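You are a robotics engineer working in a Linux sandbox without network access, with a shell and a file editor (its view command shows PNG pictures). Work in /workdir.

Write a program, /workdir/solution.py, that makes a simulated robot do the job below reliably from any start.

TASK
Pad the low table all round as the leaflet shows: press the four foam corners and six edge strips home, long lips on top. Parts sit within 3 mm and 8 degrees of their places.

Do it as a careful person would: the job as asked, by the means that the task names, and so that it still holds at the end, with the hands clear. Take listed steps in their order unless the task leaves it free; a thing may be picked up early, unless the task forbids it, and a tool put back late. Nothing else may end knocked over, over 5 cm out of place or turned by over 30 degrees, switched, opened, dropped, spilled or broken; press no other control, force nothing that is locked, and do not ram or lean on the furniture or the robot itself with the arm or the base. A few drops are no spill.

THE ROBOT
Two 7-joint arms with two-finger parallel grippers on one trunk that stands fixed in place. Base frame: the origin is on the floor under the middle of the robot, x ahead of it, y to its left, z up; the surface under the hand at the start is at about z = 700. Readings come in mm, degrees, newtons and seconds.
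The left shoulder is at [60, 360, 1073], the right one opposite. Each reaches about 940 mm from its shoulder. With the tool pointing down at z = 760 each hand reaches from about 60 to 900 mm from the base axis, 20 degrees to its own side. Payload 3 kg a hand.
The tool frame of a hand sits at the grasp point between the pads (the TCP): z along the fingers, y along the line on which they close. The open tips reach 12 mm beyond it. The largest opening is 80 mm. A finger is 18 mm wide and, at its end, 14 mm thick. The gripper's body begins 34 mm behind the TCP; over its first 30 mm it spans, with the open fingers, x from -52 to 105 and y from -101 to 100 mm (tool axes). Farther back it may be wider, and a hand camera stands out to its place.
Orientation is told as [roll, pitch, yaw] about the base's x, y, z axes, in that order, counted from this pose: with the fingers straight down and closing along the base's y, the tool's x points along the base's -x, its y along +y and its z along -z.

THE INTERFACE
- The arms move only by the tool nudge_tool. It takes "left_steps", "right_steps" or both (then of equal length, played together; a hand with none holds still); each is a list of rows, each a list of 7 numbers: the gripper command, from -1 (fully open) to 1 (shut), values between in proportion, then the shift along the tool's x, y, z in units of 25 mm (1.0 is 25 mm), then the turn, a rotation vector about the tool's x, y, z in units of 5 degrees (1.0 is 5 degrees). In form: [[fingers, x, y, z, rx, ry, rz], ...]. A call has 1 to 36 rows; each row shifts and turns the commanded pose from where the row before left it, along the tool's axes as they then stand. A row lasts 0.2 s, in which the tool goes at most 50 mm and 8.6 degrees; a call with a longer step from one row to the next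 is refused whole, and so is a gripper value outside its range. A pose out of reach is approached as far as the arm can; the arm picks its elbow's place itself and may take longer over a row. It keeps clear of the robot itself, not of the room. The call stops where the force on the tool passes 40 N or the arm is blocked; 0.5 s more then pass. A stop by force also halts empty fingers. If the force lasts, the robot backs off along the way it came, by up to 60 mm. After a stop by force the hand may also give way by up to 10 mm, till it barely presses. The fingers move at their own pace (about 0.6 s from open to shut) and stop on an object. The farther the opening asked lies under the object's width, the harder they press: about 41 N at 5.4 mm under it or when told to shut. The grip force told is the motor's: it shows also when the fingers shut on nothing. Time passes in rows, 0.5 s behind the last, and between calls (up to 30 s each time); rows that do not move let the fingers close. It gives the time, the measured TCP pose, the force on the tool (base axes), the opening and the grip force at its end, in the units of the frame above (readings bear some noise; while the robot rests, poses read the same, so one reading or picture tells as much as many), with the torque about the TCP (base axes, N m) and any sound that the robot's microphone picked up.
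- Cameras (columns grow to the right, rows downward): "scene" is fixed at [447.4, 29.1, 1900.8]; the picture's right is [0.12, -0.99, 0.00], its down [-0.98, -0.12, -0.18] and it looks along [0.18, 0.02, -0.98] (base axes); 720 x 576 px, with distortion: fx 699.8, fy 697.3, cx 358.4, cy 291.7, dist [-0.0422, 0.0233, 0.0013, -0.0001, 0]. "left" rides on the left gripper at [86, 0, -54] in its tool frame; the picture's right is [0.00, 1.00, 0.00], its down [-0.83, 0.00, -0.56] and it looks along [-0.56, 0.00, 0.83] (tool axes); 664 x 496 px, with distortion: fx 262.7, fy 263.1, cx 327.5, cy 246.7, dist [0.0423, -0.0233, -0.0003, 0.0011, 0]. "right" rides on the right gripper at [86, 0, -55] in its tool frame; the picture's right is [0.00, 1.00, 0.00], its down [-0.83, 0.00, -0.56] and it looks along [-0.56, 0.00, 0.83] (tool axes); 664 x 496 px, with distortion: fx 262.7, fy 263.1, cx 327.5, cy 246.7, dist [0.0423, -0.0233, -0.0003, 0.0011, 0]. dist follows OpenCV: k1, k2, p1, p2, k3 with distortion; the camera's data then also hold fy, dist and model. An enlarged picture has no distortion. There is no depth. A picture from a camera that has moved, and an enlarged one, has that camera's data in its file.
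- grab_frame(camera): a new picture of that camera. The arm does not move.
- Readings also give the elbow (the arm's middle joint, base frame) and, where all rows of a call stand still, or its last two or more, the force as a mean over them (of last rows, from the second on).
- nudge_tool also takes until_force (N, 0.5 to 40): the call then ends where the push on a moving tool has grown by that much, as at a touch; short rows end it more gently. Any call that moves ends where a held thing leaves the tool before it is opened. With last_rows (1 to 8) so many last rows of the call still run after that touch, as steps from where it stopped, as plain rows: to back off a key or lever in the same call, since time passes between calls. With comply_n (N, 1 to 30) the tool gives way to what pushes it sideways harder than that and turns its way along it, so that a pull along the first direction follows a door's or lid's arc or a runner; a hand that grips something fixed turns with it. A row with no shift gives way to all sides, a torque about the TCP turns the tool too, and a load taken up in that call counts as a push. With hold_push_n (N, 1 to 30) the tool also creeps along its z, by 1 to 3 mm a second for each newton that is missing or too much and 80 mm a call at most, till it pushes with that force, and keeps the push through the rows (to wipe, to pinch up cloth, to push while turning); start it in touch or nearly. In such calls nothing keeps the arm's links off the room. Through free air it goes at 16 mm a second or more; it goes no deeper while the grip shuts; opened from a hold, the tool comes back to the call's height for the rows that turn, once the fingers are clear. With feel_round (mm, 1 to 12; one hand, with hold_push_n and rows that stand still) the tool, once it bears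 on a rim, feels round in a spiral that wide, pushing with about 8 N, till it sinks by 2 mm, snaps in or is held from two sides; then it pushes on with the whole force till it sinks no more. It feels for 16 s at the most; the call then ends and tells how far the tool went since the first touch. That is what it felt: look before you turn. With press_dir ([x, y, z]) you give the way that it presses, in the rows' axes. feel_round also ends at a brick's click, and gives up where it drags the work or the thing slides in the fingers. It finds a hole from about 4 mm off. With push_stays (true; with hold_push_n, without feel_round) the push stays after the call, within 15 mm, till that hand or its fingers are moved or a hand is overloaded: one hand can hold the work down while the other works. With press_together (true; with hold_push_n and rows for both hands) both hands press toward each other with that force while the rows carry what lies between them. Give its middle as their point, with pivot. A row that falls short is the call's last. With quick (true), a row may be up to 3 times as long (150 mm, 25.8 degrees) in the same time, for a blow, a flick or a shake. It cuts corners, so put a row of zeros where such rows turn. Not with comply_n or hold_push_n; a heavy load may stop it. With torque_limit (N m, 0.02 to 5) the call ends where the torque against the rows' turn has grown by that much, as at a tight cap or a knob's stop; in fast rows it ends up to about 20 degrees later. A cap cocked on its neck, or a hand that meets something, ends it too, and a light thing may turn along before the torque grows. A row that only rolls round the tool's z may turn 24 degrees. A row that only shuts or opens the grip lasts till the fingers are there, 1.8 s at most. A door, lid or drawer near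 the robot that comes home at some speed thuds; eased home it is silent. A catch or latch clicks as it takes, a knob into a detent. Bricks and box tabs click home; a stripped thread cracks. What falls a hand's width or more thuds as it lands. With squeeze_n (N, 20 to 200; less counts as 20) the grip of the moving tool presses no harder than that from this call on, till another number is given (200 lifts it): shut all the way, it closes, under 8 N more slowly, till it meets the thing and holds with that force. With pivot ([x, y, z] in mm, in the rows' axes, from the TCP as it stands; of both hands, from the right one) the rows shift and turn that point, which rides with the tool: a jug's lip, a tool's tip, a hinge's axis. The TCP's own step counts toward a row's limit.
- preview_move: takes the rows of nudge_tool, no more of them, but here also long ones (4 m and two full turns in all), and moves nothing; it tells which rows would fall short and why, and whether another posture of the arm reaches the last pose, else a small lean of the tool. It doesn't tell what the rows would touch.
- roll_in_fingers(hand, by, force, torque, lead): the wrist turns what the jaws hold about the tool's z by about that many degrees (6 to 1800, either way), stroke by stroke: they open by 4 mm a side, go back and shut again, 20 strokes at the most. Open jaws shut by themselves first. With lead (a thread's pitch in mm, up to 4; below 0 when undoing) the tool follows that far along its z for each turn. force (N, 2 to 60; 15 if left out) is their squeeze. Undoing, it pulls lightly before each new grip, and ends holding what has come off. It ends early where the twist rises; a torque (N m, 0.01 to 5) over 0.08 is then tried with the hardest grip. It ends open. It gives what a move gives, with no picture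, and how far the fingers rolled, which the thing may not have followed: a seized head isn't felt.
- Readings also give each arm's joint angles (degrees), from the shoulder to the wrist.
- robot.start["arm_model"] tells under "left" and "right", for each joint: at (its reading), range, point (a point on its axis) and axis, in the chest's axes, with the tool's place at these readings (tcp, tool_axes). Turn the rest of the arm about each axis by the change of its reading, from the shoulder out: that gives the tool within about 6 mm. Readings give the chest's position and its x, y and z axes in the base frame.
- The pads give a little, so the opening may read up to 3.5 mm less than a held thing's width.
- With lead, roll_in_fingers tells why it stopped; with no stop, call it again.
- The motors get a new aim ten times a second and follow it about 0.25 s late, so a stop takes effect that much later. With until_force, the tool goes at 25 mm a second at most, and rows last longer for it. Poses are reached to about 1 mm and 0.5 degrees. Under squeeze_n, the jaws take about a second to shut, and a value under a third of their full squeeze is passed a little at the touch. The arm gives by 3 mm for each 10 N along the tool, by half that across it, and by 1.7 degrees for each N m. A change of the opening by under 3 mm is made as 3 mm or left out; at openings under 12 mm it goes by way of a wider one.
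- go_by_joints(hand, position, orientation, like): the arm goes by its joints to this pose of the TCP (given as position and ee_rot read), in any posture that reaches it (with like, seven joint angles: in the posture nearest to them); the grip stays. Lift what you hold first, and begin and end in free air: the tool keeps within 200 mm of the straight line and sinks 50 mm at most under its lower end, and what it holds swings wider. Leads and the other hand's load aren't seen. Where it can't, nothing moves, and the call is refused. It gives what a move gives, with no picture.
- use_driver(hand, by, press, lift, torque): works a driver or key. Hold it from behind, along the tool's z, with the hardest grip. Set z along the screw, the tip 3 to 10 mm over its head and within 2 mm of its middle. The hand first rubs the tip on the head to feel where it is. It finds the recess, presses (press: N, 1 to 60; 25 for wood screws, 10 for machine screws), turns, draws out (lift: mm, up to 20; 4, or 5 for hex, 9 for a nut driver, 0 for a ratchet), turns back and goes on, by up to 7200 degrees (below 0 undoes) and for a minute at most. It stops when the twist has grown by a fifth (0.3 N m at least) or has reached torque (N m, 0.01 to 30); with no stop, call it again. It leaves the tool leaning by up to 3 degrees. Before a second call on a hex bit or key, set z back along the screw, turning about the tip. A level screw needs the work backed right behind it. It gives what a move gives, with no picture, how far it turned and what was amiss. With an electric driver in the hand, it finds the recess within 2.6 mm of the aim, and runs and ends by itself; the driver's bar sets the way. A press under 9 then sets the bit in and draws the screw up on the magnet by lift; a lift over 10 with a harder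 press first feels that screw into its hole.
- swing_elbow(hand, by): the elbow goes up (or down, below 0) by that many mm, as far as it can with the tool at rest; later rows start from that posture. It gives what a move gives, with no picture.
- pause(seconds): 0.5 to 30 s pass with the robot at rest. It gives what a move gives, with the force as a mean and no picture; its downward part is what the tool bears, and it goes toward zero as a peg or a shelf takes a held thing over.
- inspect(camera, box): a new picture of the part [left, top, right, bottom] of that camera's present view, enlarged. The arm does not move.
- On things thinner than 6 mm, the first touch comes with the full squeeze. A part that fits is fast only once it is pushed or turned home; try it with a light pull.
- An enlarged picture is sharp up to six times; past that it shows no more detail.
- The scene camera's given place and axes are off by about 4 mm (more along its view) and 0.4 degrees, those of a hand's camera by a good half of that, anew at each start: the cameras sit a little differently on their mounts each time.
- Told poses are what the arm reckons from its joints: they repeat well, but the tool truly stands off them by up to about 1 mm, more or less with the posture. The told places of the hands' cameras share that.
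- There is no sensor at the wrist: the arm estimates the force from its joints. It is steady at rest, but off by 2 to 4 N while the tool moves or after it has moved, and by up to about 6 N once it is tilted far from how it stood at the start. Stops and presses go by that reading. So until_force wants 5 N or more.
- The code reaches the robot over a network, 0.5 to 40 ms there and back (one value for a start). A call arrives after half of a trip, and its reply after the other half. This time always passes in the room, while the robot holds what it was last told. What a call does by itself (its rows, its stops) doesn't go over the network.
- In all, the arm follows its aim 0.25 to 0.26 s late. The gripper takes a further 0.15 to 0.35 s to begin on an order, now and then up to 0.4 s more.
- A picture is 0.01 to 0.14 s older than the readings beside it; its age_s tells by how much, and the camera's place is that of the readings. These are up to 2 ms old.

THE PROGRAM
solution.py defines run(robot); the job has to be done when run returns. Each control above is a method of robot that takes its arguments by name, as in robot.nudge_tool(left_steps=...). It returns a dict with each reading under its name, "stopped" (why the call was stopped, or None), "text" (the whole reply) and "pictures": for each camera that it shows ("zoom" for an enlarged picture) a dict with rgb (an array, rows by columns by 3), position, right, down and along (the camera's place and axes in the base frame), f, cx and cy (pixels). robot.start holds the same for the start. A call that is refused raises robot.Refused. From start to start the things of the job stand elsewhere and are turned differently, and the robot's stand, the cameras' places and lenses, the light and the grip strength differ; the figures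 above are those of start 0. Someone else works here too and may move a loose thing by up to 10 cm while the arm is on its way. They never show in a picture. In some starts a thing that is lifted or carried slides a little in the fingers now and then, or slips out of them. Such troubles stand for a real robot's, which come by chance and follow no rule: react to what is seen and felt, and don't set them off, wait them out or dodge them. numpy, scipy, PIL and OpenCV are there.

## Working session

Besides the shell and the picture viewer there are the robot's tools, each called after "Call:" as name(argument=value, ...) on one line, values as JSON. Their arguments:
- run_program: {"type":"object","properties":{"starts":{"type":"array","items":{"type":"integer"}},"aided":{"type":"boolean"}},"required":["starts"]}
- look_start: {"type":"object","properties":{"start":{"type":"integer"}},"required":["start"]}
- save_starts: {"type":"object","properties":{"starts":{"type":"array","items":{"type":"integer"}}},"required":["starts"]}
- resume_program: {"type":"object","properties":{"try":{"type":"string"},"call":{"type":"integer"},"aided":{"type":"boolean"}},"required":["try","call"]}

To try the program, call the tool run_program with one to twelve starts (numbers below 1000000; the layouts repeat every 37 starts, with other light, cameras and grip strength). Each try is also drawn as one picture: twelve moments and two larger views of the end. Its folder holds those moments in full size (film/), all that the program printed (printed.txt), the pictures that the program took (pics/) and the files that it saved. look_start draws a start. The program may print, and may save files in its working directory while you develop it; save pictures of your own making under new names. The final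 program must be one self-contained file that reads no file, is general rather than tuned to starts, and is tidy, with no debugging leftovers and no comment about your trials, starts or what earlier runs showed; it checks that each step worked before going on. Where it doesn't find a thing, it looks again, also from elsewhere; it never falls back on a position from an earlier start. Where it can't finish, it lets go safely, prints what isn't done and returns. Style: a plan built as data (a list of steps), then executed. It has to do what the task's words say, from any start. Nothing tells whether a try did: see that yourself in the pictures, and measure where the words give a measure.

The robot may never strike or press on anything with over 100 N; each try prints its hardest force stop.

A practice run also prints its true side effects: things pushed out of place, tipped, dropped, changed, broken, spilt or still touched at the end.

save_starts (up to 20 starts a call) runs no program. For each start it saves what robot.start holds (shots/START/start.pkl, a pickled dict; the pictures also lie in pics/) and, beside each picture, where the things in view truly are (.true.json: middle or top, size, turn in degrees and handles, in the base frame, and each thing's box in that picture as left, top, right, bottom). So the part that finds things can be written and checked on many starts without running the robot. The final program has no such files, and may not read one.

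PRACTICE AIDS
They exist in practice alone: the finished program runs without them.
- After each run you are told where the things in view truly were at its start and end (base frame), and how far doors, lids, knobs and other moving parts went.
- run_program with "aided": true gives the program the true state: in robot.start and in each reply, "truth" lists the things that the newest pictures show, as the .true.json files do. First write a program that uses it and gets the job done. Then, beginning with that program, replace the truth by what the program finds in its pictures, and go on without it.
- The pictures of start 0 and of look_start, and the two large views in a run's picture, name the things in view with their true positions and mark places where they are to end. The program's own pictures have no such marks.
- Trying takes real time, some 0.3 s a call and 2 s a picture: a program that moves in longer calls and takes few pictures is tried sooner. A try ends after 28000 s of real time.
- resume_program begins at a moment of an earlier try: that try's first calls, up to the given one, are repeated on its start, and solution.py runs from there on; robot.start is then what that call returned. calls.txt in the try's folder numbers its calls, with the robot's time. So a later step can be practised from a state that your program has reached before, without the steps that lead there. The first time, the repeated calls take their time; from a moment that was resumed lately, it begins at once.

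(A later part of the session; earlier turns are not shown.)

```bash
cd /workdir && ls && wc -l src/* && cat mk.sh && cat hook.py && cat t34.py
```

```text
base.py
body.py
br.sh
dev.py
e1.py
e2.py
e3.py
e4.py
e5.py
e6.py
ed.py
hook.py
inhand.sh
last.sh
lib.py
mk.sh
o1.txt
o2.txt
off.py
pics
res.py
restore.py
runs
shots
show.sh
solution.py
src
src_025
src_027
src_030
start0
t1.py
t10.py
t11.py
t12.py
t13.py
t14.py
t15.py
t16.py
t17.py
t18.py
t19.py
t2.py
t20.py
t21.py
t22.py
t23.py
t24.py
t25.py
t26.py
t27.py
t28.py
t29.py
t3.py
t30.py
t31.py
t32.py
t33.py
t34.py
t4.py
t5.py
t6.py
t7.py
t8.py
t9.py
tools.py
x1.py
x2.py
x3.py
x4.py
   78 src/a_geometry.py
  136 src/b_arms.py
  141 src/c_body.py
  114 src/d_things.py
  237 src/e_sight.py
   41 src/ee_search.py
   91 src/f_routes.py
  156 src/g_grips.py
  231 src/h_choices.py
   93 src/i_room.py
  539 src/j_job.py
 1857 total
#!/bin/bash
# usage: mk.sh [extra files]  -> lib.py from src, solution.py = lib + extras
cd /workdir; cat src/*.py > lib.py; cat lib.py "$@" > solution.py; python3 -c "import ast;ast.parse(open('solution.py').read())"


# ---- dev hooks
import pickle, traceback
np.set_printoptions(precision=1, suppress=True, linewidth=220)
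LOG = open('log.txt', 'w'); REC = []; JOB = []
def log(*a): print(*[np.round(x, 2) if isinstance(x, (float, np.floating)) else x for x in a], file=LOG, flush=True)
def six(p):
    t = untwist(p); return np.r_[t[:3], np.degrees(t[3:])]
def nameof(c): return None if c is None else getattr(c, 'name', 'table')
def truth_of(b, thing):
    c = [t for t in b.reading.get('truth', []) if thing.kind in t['name'] and 'size' in t and ('foam' in t['name'] or thing.kind == 'table')]
    if not c: return ''
    p = apply(thing.place, (0, 0, -67.2) if thing.kind == 'table' else (0, 0, 0))
    t = min(c, key=lambda t: np.linalg.norm(t['centre'] - p))
    yaw = heading(thing.place[:, 1 if thing.kind != 'table' else 0])
    return f"err {(p - t['centre']) @ thing.place[:3, :3]} dyaw {(yaw - t['yaw'] + 90) % 180 - 90:.1f} tilt {np.degrees(np.arccos(thing.place[2, 2])):.1f}/{t['tilt']}"
_call = Body.call
def call(self, control, **k):
    self.n = getattr(self, 'n', 0) + 1
    r = _call(self, control, **k)
    heard = [l for l in r['text'].splitlines() if l.startswith('heard')]
    if control == 'go_by_joints': log(f'    #{self.n} by joints', np.array(r[k['hand'] + '_joint angles']), r['time'])
    if r['stopped'] or heard: log(f'    #{self.n}', (r['stopped'] or '')[:110], heard, r['left_ft_force'], r['right_ft_force'])
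    return r
Body.call = call
_look = Room.look
def look(self, hand):
    v = _look(self, hand); v.n = self.body.n
    REC.append(dict(n=v.n, hand=hand.name, reading={k: x for k, x in self.body.reading.items() if k not in ('pictures', 'text')},
                    things=[(t.kind, t.pose, nameof(t.carrier), t.grip and (t.grip.pose, t.grip.width)) for t in self.things],
                    cams={h.name: (c.pose, c.cast) for h, c in self.cameras.items()}, asked={h.name: h.asked for h in self.body.hands}, home=JOB[0].home if JOB else None))
    return v
Room.look = look
_fit = fit; LAST = [None]; SHARES = []
def fit(*a, **k):
    LAST[0] = _fit(*a, **k); SHARES.append(LAST[0][0]); return LAST[0]
_refit = Room.refit
def refit(self, thing, views, *a, **k):
    p = thing.pose; ok = _refit(self, thing, views, *a, **k)
    log(f'  #{self.body.n} fit', thing.kind, nameof(thing.carrier), 'ok' if ok else 'FAIL', f'{LAST[0][0]:.2f} {LAST[0][1]}', 'moved', six(inverse(p) @ thing.pose), truth_of(self.body, thing),
        f'open {thing.carrier.opening:.1f} {thing.carrier.read("gripper_force"):.1f}N' if isinstance(thing.carrier, Hand) else '')
    return ok
Room.refit = refit
def trace(name, after=None):
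    f = getattr(Job, name)
    def g(self, *a, **k):
        if not JOB: JOB.append(self)
        if not after: log(f'#{getattr(self.body, "n", 0)} t={self.body.reading["time"]:.0f}', name, *[getattr(x, 'name', '') for x in a])
        try: r = f(self, *a, **k)
        except Trouble as e: log('  TROUBLE in', name, str(e)[:150]); raise
        if after: log(f'  #{self.body.n}', name, *after(self, r, *a))
        return r
    setattr(Job, name, g)
for n in ('survey', 'search', 'bring_within_reach', 'put_table_back', 'pad', 'recover', 'withdraw', 'park', 'set_down', 'press', 'hand_over', 'move_table', 'carry_table'): trace(n)
trace('survey', lambda j, r: [six(c.pose) for c in j.room.cameras.values()] + [len(j.loose), j.table.pose[:3, 3], truth_of(j.body, j.table)])
trace('choose', lambda j, r, s: r and [r[0].name, r[1].pose[:3, 3], 'grip', (GRIPS[s.kind] + HOLDS[s.kind]).index(r[2]), 'RELAY' * int(r[3])] or ['NONE'])
trace('take_places', lambda j, r, w, p, s: ['block', s.blocks.index(r[0]), truth_of(j.body, j.table)])
trace('examine', lambda j, r, h, g, grip: [r[1], truth_of(j.body, g), *SHARES[-2 * len(ROLLS[g.kind]):]])
trace('both', lambda j, r, *a: [h.force for h in j.hands] + [truth_of(j.body, j.table)])
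trace('push_home', lambda j, r, h, goal, way, free: [j.snapped, 'past', (h.pose - goal)[:3, 3] @ way, 'F', h.force @ way, h.force, 'hold', j.block[0].force, 'curve', *CURVE])
trace('rest_on_top', lambda j, r, h, goal: ['dz', (h.pose - goal)[:3, 3] @ j.table.pose[:3, 2], h.force - r])
CURVE = []; _push = Job.push_home
def push_home(self, hand, goal, way, free):
    CURVE.clear(); go = hand.go
    def g(*a, **k):
        r = go(*a, **k); CURVE.append(f'{(hand.pose - goal)[:3, 3] @ way:.0f}:{(free - hand.force) @ way:.0f}' + (f'/{hand.read("ft_torque")[2]:.1f}' if (free - hand.force) @ way > 9 else '')); return r
    hand.go = g
    try: return _push(self, hand, goal, way, free)
    finally: del hand.go
Job.push_home = push_home
_run = run
def run(robot):
    try: _run(robot)
    except Exception: log(traceback.format_exc()); raise
    finally: pickle.dump(REC, open('rec.pkl', 'wb'))
from off import *
import time,sys
np.set_printoptions(precision=1,suppress=True,linewidth=200)
tb,G,b=layout(12); tb.pose=moved(tb.pose,(-35,-20,0),12); seats=leaflet()
F=[Thing('leaflet',shift(G[4].pose[0,3]+80,G[0].pose[1,3]-335,715))]; T=table_with(tb,seats[:8])+F
rng=np.random.default_rng(int(sys.argv[1]))
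for kind in ('strip','corner'):
  for roll in ROLLS[kind][1:]:
    for k in range(4):
        side=rng.choice([1,-1]); p=shift(rng.uniform(450,800),130+side*rng.uniform(260,400),732)@turn('z',rng.uniform(0,360))@turn('y',roll)
        g=Thing(kind,p); t0=time.time(); f=best_hold(b.hands,g,tb,T+[g]); t1=time.time()
        if not f: print(kind,roll,p[:2,3],round(heading(p[:,1])),'NONE',round(t1-t0)); continue
        h,hold=f; c,m,grip=plan_handover(h,hold,kind,tb,T)
        out=[kind,roll,p[:2,3],round(heading(p[:,1])),h.name,HOLDS[kind].index(hold),f'{c:.1f}',round(t1-t0),'s']
        if m is not None:
            o=b.other(h); out+=[GRIPS[kind].index(grip),(m@hold.pose)[:3,2],(m@grip.pose)[:3,2]]
            for hand,goal in ((h,m@hold.pose),(o,m@grip.pose@shift(z=-STAND_OFF))):
                start=raised(p@hold.pose,90) if hand is h else shift(560,500*hand.arm.side,1080)@turn('z',-65*hand.arm.side)@FINGERS_DOWN
                J=hand.arm.reach(start)[0][0]
                out.append([k for k,w in enumerate(routes(hand.arm,start,goal,940)) if follow(hand.arm,[start]+w,J) is not None][:2])
        print(*out,flush=True)
```

```bash
cd /workdir && cat src/g_grips.py src/h_choices.py
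```

```text
# ---------------------------------------------------------------- grips and seats

BEST_LEAN = {"strip": 22, "corner": 16}
SQUEEZE = {"strip": 19.0, "corner": 27.0}  # how far the fingers squash the foam
ROLLS = {"strip": (0, 64, -86, -170), "corner": (0, 180)}  # the ways in which a guard can lie, upright first


@dataclass(eq=False)
class Grip:
    pose: np.ndarray  # of the tool, in the guard's frame
    width: float
    cost: float

    @property
    def opening(self):
        return min(80.0, self.width + 14)


def leg_frame(leg):
    """The frame of a corner's leg, with x towards its end."""
    return shift(CORNER_TIP) @ turn("z", 45 * leg) @ shift(y=-20 * leg)


def grip_along_x(kind, frame, lean, rake, flip, tip=None):
    """A grip from above in this frame of the guard; the hand leans against x and is raked sideways.

    The finger on the x side ends at the height tip; without one, the fingers reach almost to the ground.
    """
    across, _, backward = turn("y", -lean)[:3, :3].T
    points = apply(inverse(frame), SOLIDS[kind].points)
    back, front = (points @ across).min(), (points @ across).max()
    tool = turn("y", -lean) @ turn("x", -rake * flip) @ turn("z", 90 * flip) @ FINGERS_DOWN
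    tool = shift(*across * (back + front) / 2) @ tool
    if tip is None:
        rise = points[:, 2].min() + 5 - apply(tool, finger_shell(front - back + 14))[:, 2].min()
    else:
        fingers = apply(tool, finger_shell(front - back - 6.5))
        rise = tip - fingers[fingers @ across > (back + front) / 2, 2].min()
    return frame @ shift(*backward * rise / backward[2]) @ tool, front - back


def grips_on(kind):
    """Grips in which a guard can be pushed home: the finger on the open side stays over the table's top.

    A strip is taken across, a corner between the end of one leg and the back of the other.
    The hand leans outwards, so that the pads face each other through the foam.
    """
    if kind == "strip":
        options = itertools.product((15, 20, 26), (-15, 0, 15, 30), (1, -1), [0])
    else:
        options = itertools.product((11, 15), (-10, 0, 15, 30), (1, -1), (1, -1))
    for lean, rake, flip, leg in options:
        frame, tip, poorly_seen = (leg_frame(leg), 7.0, flip != leg) if leg else (shift(), 6.3, 0.5 * (rake > 0))
        cost = (rake / 30) ** 2 + ((lean - BEST_LEAN[kind]) / 7) ** 2 + poorly_seen
        yield Grip(*grip_along_x(kind, frame, lean, rake, flip, tip), cost)


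def holds_on(kind):
    """Grips that only serve to lift a guard which has tipped over or lies in a tight place."""
    if kind == "strip":
        frames = [shift(y=along) @ turn("y", -roll) for roll in ROLLS[kind] for along in (0, -44, 44)]
    else:
        frames = [leg_frame(leg) @ turn("x", roll) for roll in ROLLS[kind] for leg in (1, -1)]
    for frame, lean, rake, flip in itertools.product(frames, (-14, 0, 14), (-15, 0, 15, 30, 45), (1, -1)):
        yield Grip(*grip_along_x(kind, frame, lean, rake, flip), (rake / 40) ** 2 + (lean / 25) ** 2)


GRIPS = {kind: list(grips_on(kind)) for kind in ROLLS}
HOLDS = {kind: list(holds_on(kind)) for kind in ROLLS}


def slid(guard):
    """Whether a guard has sunk or tipped in the fingers so far that it should be taken anew."""
    step = untwist(guard.grip.pose @ guard.pose)
    return step[2] < -3 or np.degrees(np.linalg.norm(step[3:5])) > 9


@dataclass(eq=False)
class Block:
    pose: np.ndarray  # of the tool, in the table's frame
    outward: np.ndarray
    opening: float
    cost: float

    def at(self, table, out=0.0, up=0.0):
        return table.pose @ shift(*out * self.outward + up * UP) @ self.pose


@dataclass(eq=False)
class Seat:
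    name: str
    kind: str
    pose: np.ndarray  # of the guard, in the table's frame
    leeway: float = 0.0  # how far along the edge the guard is set off its place, away from a single neighbour
    earlier: list = None
    blocks: list = None

    def at(self, table, out=0.0, up=0.0):
        return table.pose @ self.pose @ shift(-out, 0, up)


def table_with(table, seats):
    """The table and its legs, with guards on these seats."""
    return [table, Thing("legs", shift(), table), *(Thing(seat.kind, seat.pose, table) for seat in seats)]


def blocks_behind(kind, place, things):
    """Ways to set the fingers just behind the edge, or astride the corner, at a guard's place on the table."""
    if kind == "corner":
        options = itertools.product([30], [0], range(-24, 37, 12), [0], (0, 180))
    else:
        options = [*itertools.product([50], (0, -35, 35), (-20, -5, 10, 25), [0], (0, 180)),
                   *itertools.product([0], [0], [10], range(-30, 31, 15), (90, -90))]
    blocks = []
    for opening, aside, lean, rake, yaw in options:
        finger = [(x, opening / 2 + y, z) for x in (-9, 9) for z in range(-20, 13) for y in (0, max(14, 9.2 - 0.8 * z))]
        fingers = np.array([finger, np.multiply(finger, (1, -1, 1))])
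        pose = place @ shift(-60, aside, -1) @ turn("y", -lean) @ turn("x", rake) @ turn("z", yaw) @ FINGERS_DOWN
        for _ in range(8):
            room = room_for(apply(pose, fingers), things) - 1.2
            pose = shift(*room.min() * place[:3, 0]) @ pose
        if room.max() < 1 or not opening:
            cost = (lean / 30) ** 2 + (rake / 35) ** 2 + (aside / 45) ** 2 + 0.4 * (not opening)
            blocks.append(Block(pose, -place[:3, 0], opening, cost))
    return blocks


def leaflet():
    """The seats in the leaflet's order."""
    x, y = TOP_SIZE[:2] / 2 - 6.0
    inset = -CORNER_TIP / np.sqrt(2) - FOAM / 2
    ends = (("one", 1), ("the other", -1))

    def corners(title, side):
        return [Seat(f"{name} corner of the {title} long side", "corner",
                     shift(end * (x - inset), side * (y - inset)) @ turn("z", heading((-end, -side))))
                for name, end in ends]

    def long_strips(title, side):
        return [Seat(f"{name} strip of the {title} long side", "strip",
                     shift(end * (STRIP_LENGTH / 2 + 0.4), side * y) @ turn("z", -90 * side), -1.5 * side * (end > 0))
                for name, end in ends]

    short_strips = [Seat(f"the strip of {name} short side", "strip", shift(end * x) @ turn("z", 90 + 90 * end))
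                    for name, end in ends]
    seats = (corners("first", -1) + long_strips("first", -1) + corners("second", 1) + short_strips
             + long_strips("second", 1))
    for number, seat in enumerate(seats):
        seat.earlier = seats[:number]
        across = turn("z", 180) @ seat.pose
        if seat.kind == "strip":
            across = seat.pose @ shift(-2 * seat.pose[:3, 3] @ seat.pose[:3, 0]) @ turn("z", 180)
        seat.blocks = blocks_behind(seat.kind, across, table_with(Thing("table", shift()), seat.earlier))
    return seats


# ---------------------------------------------------------------- choosing

OUTSIDE = {"strip": 40.0, "corner": 34.0}  # how far from its seat a guard comes down to the table's height
HOVER = 80.0
STAND_OFF = 110.0  # how far from a guard the hand waits that is to take it over
OUT_OF_QUESTION = 1e3
RELAY = 4.0  # what it costs to stand a guard on the table's top on the way and take it anew
NEAREST_FOOT = 365.0  # no foot of the table is set down nearer to the robot, where the bench ends


def ease(hand, poses, things, opening=None):
    """Postures for these tool poses, and how awkward or tight each is."""
    poses = np.asarray(poses).reshape(-1, 4, 4)
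    joints, cost = np.zeros((len(poses), 7)), np.full(len(poses), np.inf)
    near = np.linalg.norm(apply_each(poses, (0, 0, -207)) - hand.arm.points[0], axis=1) < 830
    if near.any():
        joints[near], cost[near] = hand.arm.reach(poses[near])
    near = np.isfinite(cost)
    if near.any():
        room = room_for_arm(hand.arm, poses[near], joints[near], things)
        if opening is not None:
            room = np.minimum(room, 10 + room_for(spread_over(poses[near], finger_shell(opening)), things))
        cost[near] += np.where(room < 5, np.inf, (np.maximum(16 - room, 0) / 10) ** 2)
    return joints, cost


def backdrop_poses(hand, table):
    """Tool poses in which the hand's camera sees the open fingers against the table's top, the easiest first."""
    options = list(itertools.product((-60, 0, 60), (-30, 0, 30), range(-90, 91, 15), (28, 12)))
    poses = np.array([shift(*apply(table.pose, (x, y, 0))) @ turn("z", yaw) @ turn("y", pitch) @ FINGERS_DOWN
                      @ shift(68, 0, -43) for x, y, yaw, pitch in options])
    rims = [(0, y, z) for y in (-70, 70) for z in (-22, 14)]
    eyes, rims = np.split(spread_over(inverse(table.pose) @ poses, [(86, 0, -54), *rims]), [1], axis=1)
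    behind = eyes + (rims - eyes) * eyes[..., 2:] / (eyes - rims)[..., 2:]
    beyond = np.maximum(np.abs(behind[..., :2]) - TOP_SIZE[:2] / 2, 0).sum(axis=(1, 2))
    cost = ease(hand, poses, [table], 80)[1] + (beyond / 40) ** 2
    cost += [(np.hypot(x, y) / 300) ** 2 + (yaw / 300) ** 2 for x, y, yaw, _ in options]
    return [poses[k] for k in np.argsort(cost) if np.isfinite(cost[k])]


def rate_blocks(hand, blocks, postures, table, things):
    """For each posture of the other arm, how hard it is for this hand to take up each of the blocks."""
    poses = [block.at(table, *stop) for stop in ((0, 0), (8, HOVER)) for block in blocks]
    joints, cost = ease(hand, poses, things)
    usable = np.tile(np.isfinite(cost).reshape(2, -1).all(axis=0), 2)
    room = np.zeros((len(postures), len(cost)))
    if usable.any():
        room[:, usable] = room_between(hand.body.other(hand).arm, postures, hand.arm, joints[usable])
    cost = cost + np.where(room < 14, np.inf, (np.maximum(65 - room, 0) / 28) ** 2)
    return cost.reshape(len(postures), 2, -1).max(axis=1) + [block.cost for block in blocks]


def rate_seat(hand, seat, table, others, blocked=True):
    """For each grip, how hard it is to bring a guard to this seat while the other hand backs the table up."""
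    stops = [seat.at(table, *stop) for stop in ((0, 0), (OUTSIDE[seat.kind], 0), (OUTSIDE[seat.kind], HOVER))]
    poses = [stop @ grip.pose for stop in stops for grip in GRIPS[seat.kind]]
    things = table_with(table, seat.earlier) + others
    joints, cost = ease(hand, poses, things)
    cost = cost.reshape(len(stops), -1).max(axis=0)
    usable = np.flatnonzero(np.isfinite(cost))
    if blocked and len(usable):
        postures = joints.reshape(len(stops), -1, 7)[::2, usable].reshape(-1, 7)
        blocks = rate_blocks(hand.body.other(hand), seat.blocks, postures, table, things).reshape(2, len(usable), -1)
        cost[usable] += blocks.max(axis=0).min(axis=1) / 2
    return cost


def rate_pick(hand, guard, things, grips=None):
    """For each grip, how hard it is to take this guard from where it lies."""
    grips = grips or GRIPS[guard.kind]
    things = [thing for thing in things if thing is not guard]
    lifted = spread_over([raised(guard.pose, height) for height in range(50, 160, 10)], guard.solid.points)
    tools = guard.pose @ np.array([grip.pose for grip in grips])
    usable = (tools[:, 2, 2] < -0.65) & (room_for(lifted, things).min() > 6)
    cost = np.where(usable, [grip.cost for grip in grips], np.inf)
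    if usable.any():
        poses = [raised(tool, height) for tool in tools[usable] for height in (0, 45, 90, 135)]
        opening = np.median([grip.opening for grip, use in zip(grips, usable) if use])
        cost[usable] += ease(hand, poses, things + [floor_under(guard)], opening)[1].reshape(-1, 4).max(axis=1)
    return cost


def spots_on(table, kind):
    """Poses in which a guard stands upright on the table's top; a strip lies along the slope, where it cannot roll."""
    yaws = (90, -90, 60, -60, 120, -120) if kind == "strip" else range(0, 360, 45)
    return [table.pose @ shift(x, 0, (TOP_SIZE[2] + FOAM) / 2) @ turn("z", yaw) for x in (0, -75, 75) for yaw in yaws]


def rate_spots(hand, spots, kind, tool, things):
    """How hard it is to set a guard down at each spot, with the tool at this pose on it."""
    taken = room_for(spread_over(spots, SOLIDS[kind].points), [thing for thing in things if thing.colour == "pink"]) < 25
    poses = [raised(spot @ tool, height) for spot in spots for height in (0, 60)]
    return ease(hand, poses, things)[1].reshape(-1, 2).max(axis=1) + np.where(taken, np.inf, 0)


def rate_onward(hands, spots, seat, table, others, things):
    """For each spot, how hard it is to take a guard from there to the seat."""
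    at_seat = {hand: rate_seat(hand, seat, table, others) for hand in hands}
    at_seat = {hand: cost for hand, cost in at_seat.items() if np.isfinite(cost).any()}
    return np.array([min([(cost + rate_pick(hand, Thing(seat.kind, spot), things)).min() for hand, cost in at_seat.items()]
                         + [OUT_OF_QUESTION]) for spot in spots])


def plan_handover(giver, hold, kind, table, things):
    """How the other hand can take a guard from the giver: the cost, the guard's pose over the table and the grip."""
    taker, opening = giver.body.other(giver), hold.opening
    shape = Solid(*HAND_PIECES, *finger_pieces(opening), *finger_pieces(hold.width - SQUEEZE[kind]))
    options = []
    for grip in GRIPS[kind]:
        approach = [inverse(hold.pose) @ grip.pose @ shift(z=-back) for back in (0, 20, 45)]
        room = shape.distance(spread_over(approach, np.vstack([HAND_SHELL, finger_shell(grip.opening)]))).min()
        if room > 5:
            apart = (grip.pose - hold.pose)[:3, 2] * giver.arm.side
            across = twist(np.r_[0, 0, 0, Rotation.align_vectors([(0, 1, 0)], [apart])[0].as_rotvec()])
            options += [(grip.cost / 2 + (max(15 - room, 0) / 8) ** 2,
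                         shift(540, 0, table.pose[2, 3] + 190) @ turn("z", yaw) @ turn("y", pitch) @ across, grip)
                        for yaw in (0, -25, 25) for pitch in range(0, 360, 30)]
    if not options:
        return np.inf, None, None
    cost, meetings, grips = map(np.array, zip(*options))
    tools = meetings @ np.array([grip.pose for grip in grips])
    giving, giver_cost = ease(giver, meetings @ hold.pose, things)
    waiting, taker_cost = ease(taker, tools @ shift(z=-STAND_OFF), things)
    cost = cost + giver_cost + np.maximum(taker_cost, ease(taker, tools, things)[1])
    for k in np.argsort(cost):
        if np.isinf(cost[k]) or room_between(giver.arm, giving[k], taker.arm, waiting[k])[0, 0] > 15:
            return cost[k], meetings[k], grips[k]
    return np.inf, None, None


def best_hold(hands, guard, table, things):
    """The hand and the hold with which a guard can best be lifted and then stood on the table, or None."""
    holds, others = HOLDS[guard.kind], [thing for thing in things if thing is not guard]
    options = [(cost, hand, hold) for hand in hands
               for cost, hold in zip(rate_pick(hand, guard, things, holds), holds) if np.isfinite(cost)]
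    best = np.inf, None
    for cost, hand, hold in sorted(options, key=lambda each: each[0]):
        if cost > best[0] - 1.5:
            break
        onward = rate_spots(hand, spots_on(table, guard.kind), guard.kind, hold.pose, others).min()
        if np.isinf(onward):
            onward = plan_handover(hand, hold, guard.kind, table, others)[0]
        best = min(best, (cost + onward, (hand, hold)), key=lambda each: each[0])
    return best[1]


def floor_under(guard):
    return Thing("floor", shift(z=apply(guard.pose, guard.solid.points)[:, 2].min()))


def share_out(hands, seats, guards, table, others, picks):
    """Gives each seat a guard, a hand and a grip so that all go as easily as may be, above all the first.

    picks(seat, hand, guard) rates the grips on a guard.  Returns for each seat the cost, the hand, the guard,
    the grip and whether the guard has to be set down on the way.
    """
    options = {}
    nothing = (OUT_OF_QUESTION, None, None, None, False)
    for seat in seats:
        direct = {hand: rate_seat(hand, seat, table, others) for hand in hands}
        relayed = RELAY + min(cost.min() for cost in direct.values())
        for hand, guard in itertools.product(hands, guards):
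            if guard.kind == seat.kind:
                cost = np.minimum(direct[hand], relayed) + picks(seat, hand, guard)
                best = cost.argmin()
                if cost[best] < options.get((seat, guard), nothing)[0]:
                    options[seat, guard] = cost[best], hand, guard, GRIPS[guard.kind][best], direct[hand][best] > relayed
    costs = np.reshape([options.get((seat, guard), nothing)[0] for seat in seats for guard in guards], (len(seats), -1))
    costs[0] -= OUT_OF_QUESTION * (costs[0] < OUT_OF_QUESTION)
    given = dict(zip(*linear_sum_assignment(costs)))
    return [options.get((seat, guards[given[k]]), nothing) if k in given else nothing for k, seat in enumerate(seats)]


def bearing_poses(table, filled):
    """Poses of the left and the right hand in which the table's top rests between their slanted fingers."""
    quarter = max(range(4), key=lambda k: (table @ turn("z", 90 * k))[1, 0])
    fingers = np.array([(0, -42, 0), (0, 42, 0)])
    for half_turn in (0, 180):
        side = turn("z", 90 * quarter + half_turn) @ shift(TOP_SIZE[quarter % 2] / 2)
        padded = room_for(apply(side, fingers)[:, None], [Thing(seat.kind, seat.pose) for seat in filled]) < 8
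        rims = fingers + np.where(padded[:, None], (8.5, 0, -9.6), (-3.5, 0, -TOP_SIZE[2] / 2))
        rim = twist(np.r_[rims.mean(axis=0), np.cross((0, 1, 0), unit(rims[1] - rims[0]))])
        yield table @ side @ rim @ turn("y", 25) @ turn("z", 180) @ FINGERS_DOWN @ shift(9, 0, 2)


def moved(pose, by, yaw):
    return shift(*(pose[:3, 3] + by)) @ turn("z", yaw) @ shift(*-pose[:3, 3]) @ pose


def out_of_place(pose, home):
    return np.linalg.norm((pose - home)[:2, 3]) > 45 or abs(wrap(heading(pose[:, 0]) - heading(home[:, 0]))) > 27


def rate_all_picks(hands, guard, things):
    """rate_pick for both hands; where no grip fits but a hold does, every grip is to be had at a price."""
    costs = {(hand, guard): rate_pick(hand, guard, things) for hand in hands}
    if np.isinf(list(costs.values())).all():
        price = RELAY + min(rate_pick(hand, guard, things, HOLDS[guard.kind]).min() for hand in hands)
        costs = {pair: np.full(len(cost), price) for pair, cost in costs.items()}
    return costs


def best_work_place(hands, seats, guards, table, fixtures, asides):
    """The pose nearest to the table's own in which these seats and the guards are within easy reach."""
    def bother(move):
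        length, yaw = np.hypot(*move[:2]), move[2]
        return 0.3 * any(move) + 0.4 * (length > 45) + (length / 250) ** 2 + (yaw / 70) ** 2

    moves = itertools.product((0, -35, -65, -95, -125, -155, 45), {0, *asides}, (0, 12, -12, 23, -23))
    best = np.inf, table.pose
    for move in sorted(moves, key=bother):
        if bother(move) >= best[0]:
            break
        there = Thing("table", moved(table.pose, (*move[:2], 0), move[2]))
        things = table_with(there, seats[-1].earlier) + fixtures
        total = bother(move)
        if any(move):
            crowded = any(room_for(spread_over(guard.pose, guard.solid.points), things)[0] < 25 for guard in guards)
            if crowded or apply(there.pose, SOLIDS["legs"].points)[:, 0].min() < NEAREST_FOOT:
                continue
            total += sum(ease(hand, pose, fixtures)[1][0] / 4 for hand, pose in zip(hands, bearing_poses(there.pose, [])))
        far = max((seat for seat in seats if seat.kind == "strip"), key=lambda seat: seat.at(there)[0, 3])
        if total + min(rate_seat(hand, far, there, fixtures, blocked=False).min() for hand in hands) - 0.9 >= best[0]:
            continue
        picks = {pair: cost for guard in guards for pair, cost in rate_all_picks(hands, guard, things).items()}
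        costs = [cost for cost, *_ in share_out(hands, seats, guards, there, fixtures, lambda _, *pair: picks[pair])]
        total += np.linalg.norm(np.clip(np.subtract(costs, 1.0), 0, 20))
        best = min(best, (total, there.pose), key=lambda each: each[0])
    return best[1]
```

```bash
cd /workdir && cat src/j_job.py | head -290
```

```text
# ---------------------------------------------------------------- the job

# Places for the left hand's camera (mirrored for the right one), with the hand's yaw and pitch.
LOOKOUTS = [((600, 350, 1220), 0, 24), ((740, 480, 1130), -80, 14), ((520, 250, 1200), -50, 40),
            ((480, 430, 1120), -30, 5)]
LIP_OVER = {"strip": 18.0, "corner": 23.0}  # how far out the long lip lies over the top, the short one not yet under it
FIRMEST_PUSH = 30.0
PLAIN = {"strip": 0.96, "corner": 0.8}  # the share of its outline that fits when it is plain how a guard lies
HOOKED = 6.0  # this near to its seat a guard hangs on the edge by itself


def lookout(hand, eye, yaw, pitch):
    side = hand.arm.side
    return shift(*np.multiply(eye, (1, side, 1))) @ turn("z", yaw * side) @ turn("y", pitch) @ FINGERS_DOWN @ shift(-86, 0, 54)


class Job:
    def __init__(self, robot):
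        self.body = Body(robot)
        self.hands = self.body.hands
        self.room = Room(self.body)
        self.seats = leaflet()
        self.filled = {}
        self.hooked = {}
        self.worker = None
        self.block = None
        self.home = None

    @property
    def table(self):
        return self.room.table

    @property
    def loose(self):
        return self.room.carried_by(None)

    @property
    def held(self):
        return next((guard for guard in self.room.guards if guard.carrier in self.hands), None)

    @property
    def open_seats(self):
        return [seat for seat in self.seats if seat not in self.filled]

    # ---- getting about

    def check(self, arrived):
        if not arrived:
            raise Trouble(self.body.last_stop)

    def move(self, hand, *poses, **options):
        self.check(hand.go(*poses, **options))

    def try_travel(self, hand, goal):
        """Takes the hand to the goal if there is a free way, and tells whether there was."""
        cruise = self.table.pose[2, 3] + 95 if self.table else BENCH + 400
        way = plan_route(hand, goal, cruise, self.room.things)
        if way is not None:
            self.check(hand.follow(way))
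        return way is not None

    def travel(self, hand, goal):
        for in_the_way in (self.body.other(hand), hand):
            if self.try_travel(hand, goal):
                return
            self.park(in_the_way)
        if not self.try_travel(hand, goal):
            raise Trouble(f"the {hand.name} hand has no free way")

    def park(self, hand):
        """Takes the hand out to its own side, with the elbow up."""
        side = hand.arm.side
        goal = shift(560, 500 * side, 1080) @ turn("z", -65 * side) @ FINGERS_DOWN
        if not self.try_travel(hand, goal):
            self.move(hand, raised(hand.pose, np.clip(goal[2, 3] - hand.pose[2, 3], 0, 180)))
        joints = hand.arm.reach(goal)[0][0]
        if np.abs(hand.joints - joints).max() > np.radians(25):
            self.check(hand.go_by_joints(goal, joints))

    # ---- looking round

    def look_round(self, places):
        """Takes pictures from one lookout after the other until the table and all guards are found."""
        views = []
        for place in places:
            for hand in self.hands:
                hand.asked = hand.asked if self.room.carried_by(hand) else 80
                self.travel(hand, lookout(hand, *place))
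            views += [self.room.look(hand) for hand in self.hands]
            yield views

    def survey(self):
        for views in self.look_round(LOOKOUTS):
            for view in views[-2:]:
                view.learn_cast()
            if self.room.find_table(views):
                break
        else:
            raise Trouble("the table is nowhere to be seen")
        views = views + [self.align(hand) for hand in self.hands]
        mounts = {camera: (0.3,) * 6 for camera in self.room.cameras.values()}
        fit({self.table: (10, 10, 10, 4, 4, 4), **mounts}, views, self.room.things)
        self.home = self.table.pose
        self.room.find_guards(views)
        fit({**{thing: (5, 5, 5, 1.5, 1.5, 3) for thing in [self.table, *self.loose]}, **mounts}, views, self.room.things, (4, 2))
        if any(map(self.room.missing, WANTED)):
            self.search()
        self.room.turn_strips_alike()
        self.room.keep_off_leaflet()

    def align(self, hand):
        """Shows the camera its own open fingers against the table's top."""
        for pose in backdrop_poses(hand, self.table)[:3]:
            self.travel(hand, pose)
            view = self.room.look(hand)
            aligned = align_camera(view)
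            self.park(hand)
            if aligned:
                return view
            view.camera.pose = shift()
        raise Trouble(f"the {hand.name} camera does not see its own fingers")

    def search(self):
        """Finds the table and the loose guards anew."""
        for views in self.look_round(LOOKOUTS):
            if self.room.find_table(views):
                for guard in self.loose:
                    if not self.room.refit(guard, views, (3, 3, 3, 1, 1, 3), (6, 3, 2)):
                        self.room.guards.remove(guard)
                self.room.find_guards(views)
                if not any(map(self.room.missing, WANTED)):
                    return

    # ---- carrying the table

    def carry_table(self, goal):
        """Lifts the table between both hands and sets it down at the goal."""
        poses = list(bearing_poses(self.table.pose, self.filled))
        outward = [unit((pose - self.table.pose)[:3, 3] * (1, 1, 0)) for pose in poses]
        for hand, pose, way in zip(self.hands, poses, outward):
            hand.asked = 70
            self.travel(hand, shift(*20 * way + 70 * UP) @ pose)
        before = self.table.pose
        if not self.room.find_table([self.room.look(hand) for hand in self.hands]) or gap(before, self.table.pose)[0] > 8:
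            raise Trouble("the table is not where it was")
        for hand, pose, way in zip(self.hands, poses, outward):
            self.move(hand, shift(*20 * way) @ pose, step=8, until_force=12)
        unloaded = [hand.force for hand in self.hands]
        try:
            self.both([shift(*-21.5 * way) for way in outward], step=3)
            if min((hand.force - free) @ way for hand, free, way in zip(self.hands, unloaded, outward)) < 4:
                raise Trouble("the hands have not met the table's edges")
            self.both([shift(z=55)] * 2, step=5)
            across = goal @ inverse(self.table.pose)
            self.both([across] * 2, step=8, pivot=self.table.pose)
            self.table.pose = goal
            outward = [across[:3, :3] @ way for way in outward]
            self.both([shift(z=-71)] * 2, step=4)
        finally:
            self.both([shift(*22 * way) for way in outward], step=3)
            self.both([shift(z=130)] * 2, step=30)
        if not self.room.find_table([self.room.look(hand) for hand in self.hands]):
            raise Trouble("the table is not where it was set down")

    def both(self, motions, step, pivot=shift()):
        """Moves both hands at once, each by its motion in the base frame."""
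        count = int(np.ceil(max(gap(hand.pose, motion @ hand.pose)[0] for hand, motion in zip(self.hands, motions)) / step))
        self.check(self.body.play({
            hand: [between(pivot, motion @ pivot, (k + 1) / count) @ inverse(pivot) @ hand.pose for k in range(count)]
            for hand, motion in zip(self.hands, motions)}))

    def move_table(self, asides):
        """Carries the table to where the work goes best, and tells whether that is a new place."""
        guards = [guard for guard in self.loose if not self.room.on_top(guard.pose)]
        goal = best_work_place(self.hands, self.open_seats, guards, self.table, self.room.fixtures, asides)
        elsewhere = max(gap(goal, self.table.pose)) > 1
        if elsewhere:
            self.carry_table(goal)
        return elsewhere

    def bring_within_reach(self):
        sides = [guard.pose[1, 3] for guard in self.loose]
        off_centre = 0.4 * (min(sides) + max(sides)) - self.table.pose[1, 3]
        self.move_table([off_centre * (abs(off_centre) > 25)])

    def put_table_back(self):
        if not self.open_seats and out_of_place(self.table.pose, self.home):
            yaw = wrap(heading(self.home[:, 0]) - heading(self.table.pose[:, 0]))
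            self.carry_table(moved(self.table.pose, (self.home - self.table.pose)[:3, 3] * (1, 1, 0), yaw))
            if out_of_place(self.table.pose, self.home):
                raise Trouble("the table is not back in its place")

    # ---- taking a guard

    def choose(self, seat):
        """The hand, the guard and the grip for this seat, and whether the guard is set down on the way; or None."""
        fixed = [thing for thing in self.room.things if thing not in self.loose]
        now = {(hand, guard): rate_pick(hand, guard, self.room.things) + RELAY * (not self.room.on_top(guard.pose))
               for hand, guard in itertools.product(self.hands, self.loose)}
        later = {pair: rate_pick(*pair, fixed) for pair in now}
        cost, *choice = share_out(self.hands, self.open_seats, self.loose, self.table, self.room.fixtures,
                                  lambda each, *pair: (now if each is seat else later)[pair])[0]
        if cost < OUT_OF_QUESTION:
            return choice
        for guard in self.loose:
            if guard.kind == seat.kind and all(np.isinf(now[hand, guard]).all() for hand in self.hands):
                found = best_hold(self.hands, guard, self.table, self.room.things)
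                if found:
                    return found[0], guard, found[1], True
        return None

    def close_ups(self, hand, guard, grip):
        """Pictures of the guard from the camera's side of the grip, and then from the opposite side."""
        tool, strip = guard.pose @ grip.pose, guard.kind == "strip"
        options = list(itertools.product((70, 35, 0)[2 * (not strip):], (0, 20, -20), (0, 25)))
        for yaw in heading(tool[:, 1]) + np.array([-90, 90]):
            poses = [shift(*guard.pose[:3, 3] + 145 * UP) @ turn("z", yaw) @ shift(-beyond) @ turn("x", lean)
                     @ turn("y", pitch) @ FINGERS_DOWN for beyond, lean, pitch in options]
            poses = [pose for pose, cost in zip(poses, ease(hand, poses, self.room.things, 80)[1]) if cost < 0.7]
            if poses and self.try_travel(hand, poses[0]):
                yield self.room.look(hand)

    def examine(self, hand, guard, grip):
        """Looks at the guard until it is plain how it lies; returns a picture, and whether it lies as was thought."""
        above = raised(guard.pose @ grip.pose, 135)
        self.travel(hand, above)
        views, found = [], []
        for view in itertools.chain(self.close_ups(hand, guard, grip), [None]):
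            if view is None and views:
                break
            views.append(view or self.room.look(hand))
            fits = self.room.identify(guard.kind, guard.pose, views[-1:], instead_of=guard)
            found += fits
            if fits and fits[0][0] > PLAIN[guard.kind] and all(fits[0][0] > share + 0.08 for share, _ in fits[1:]):
                break
        if not found:
            self.room.guards.remove(guard)
            raise Trouble(f"the {guard.kind} is not where it was")
        before = guard.pose
        guard.pose = max(found, key=lambda each: each[0] + 0.04 * (gap(each[1].pose, before)[1] < 25))[1].pose
        return views[0], gap(guard.pose, before)[1] < 25

    def fetch(self, seat):
        """Lifts a guard for this seat; returns it, and whether it has to be set down on the way."""
        for _ in range(6):
            choice = self.choose(seat)
            if choice:
                hand, guard, grip, relayed = choice
                hand.asked = grip.opening
                view, as_thought = self.examine(hand, guard, grip)
                if as_thought:
                    self.pick(hand, guard, grip, view)
                    return guard, relayed
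            elif not (any(guard.kind == seat.kind for guard in self.loose) and self.move_table((-45, 45, -100, 100, -170, 170))):
                break
        raise Trouble(f"no {seat.kind} can be brought there")

    def pick(self, hand, guard, grip, view):
        if gap(hand.pose, guard.pose @ grip.pose)[1] > 45:
            self.travel(hand, raised(guard.pose @ grip.pose, 135))
        self.move(hand, raised(guard.pose @ grip.pose, 135), raised(guard.pose @ grip.pose, 35))
        if not self.room.refit(guard, [view, self.room.look(hand)], (8, 8, 8, 1.5, 1.5, 6)):
            self.room.guards.remove(guard)
            raise Trouble(f"the {guard.kind} is not where it was")
        self.close_on(hand, guard, grip, raised(guard.pose @ grip.pose, 22))
        guard.carrier, guard.pose, guard.grip = hand, inverse(grip.pose), grip
        self.move(hand, raised(hand.pose, 20), step=5)
        self.move(hand, raised(hand.pose, 70))
        self.feel_grip(guard)

    def close_on(self, hand, guard, grip, near):
        goal = guard.place @ grip.pose
        if hand.go(near, goal, step=5, until_force=10):
            hand.settle(goal, until_force=10)
        if gap(hand.pose, goal)[0] > 3:
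            hand.go(near, step=5)
            raise Trouble(f"the fingers do not get round the {guard.kind}")
        hand.squeeze_to(grip.width - SQUEEZE[guard.kind])

    def hand_over(self, guard, others):
        """Gives a guard to the other hand, which takes it by the long lip."""
        giver, taker = guard.carrier, self.body.other(guard.carrier)
        cost, meeting, grip = plan_handover(giver, guard.grip, guard.kind, self.table, others)
        if np.isinf(cost):
            raise Trouble(f"the {guard.kind} cannot be turned upright")
        taker.asked = grip.opening
        self.park(taker)
        self.travel(giver, meeting @ inverse(guard.pose))
```

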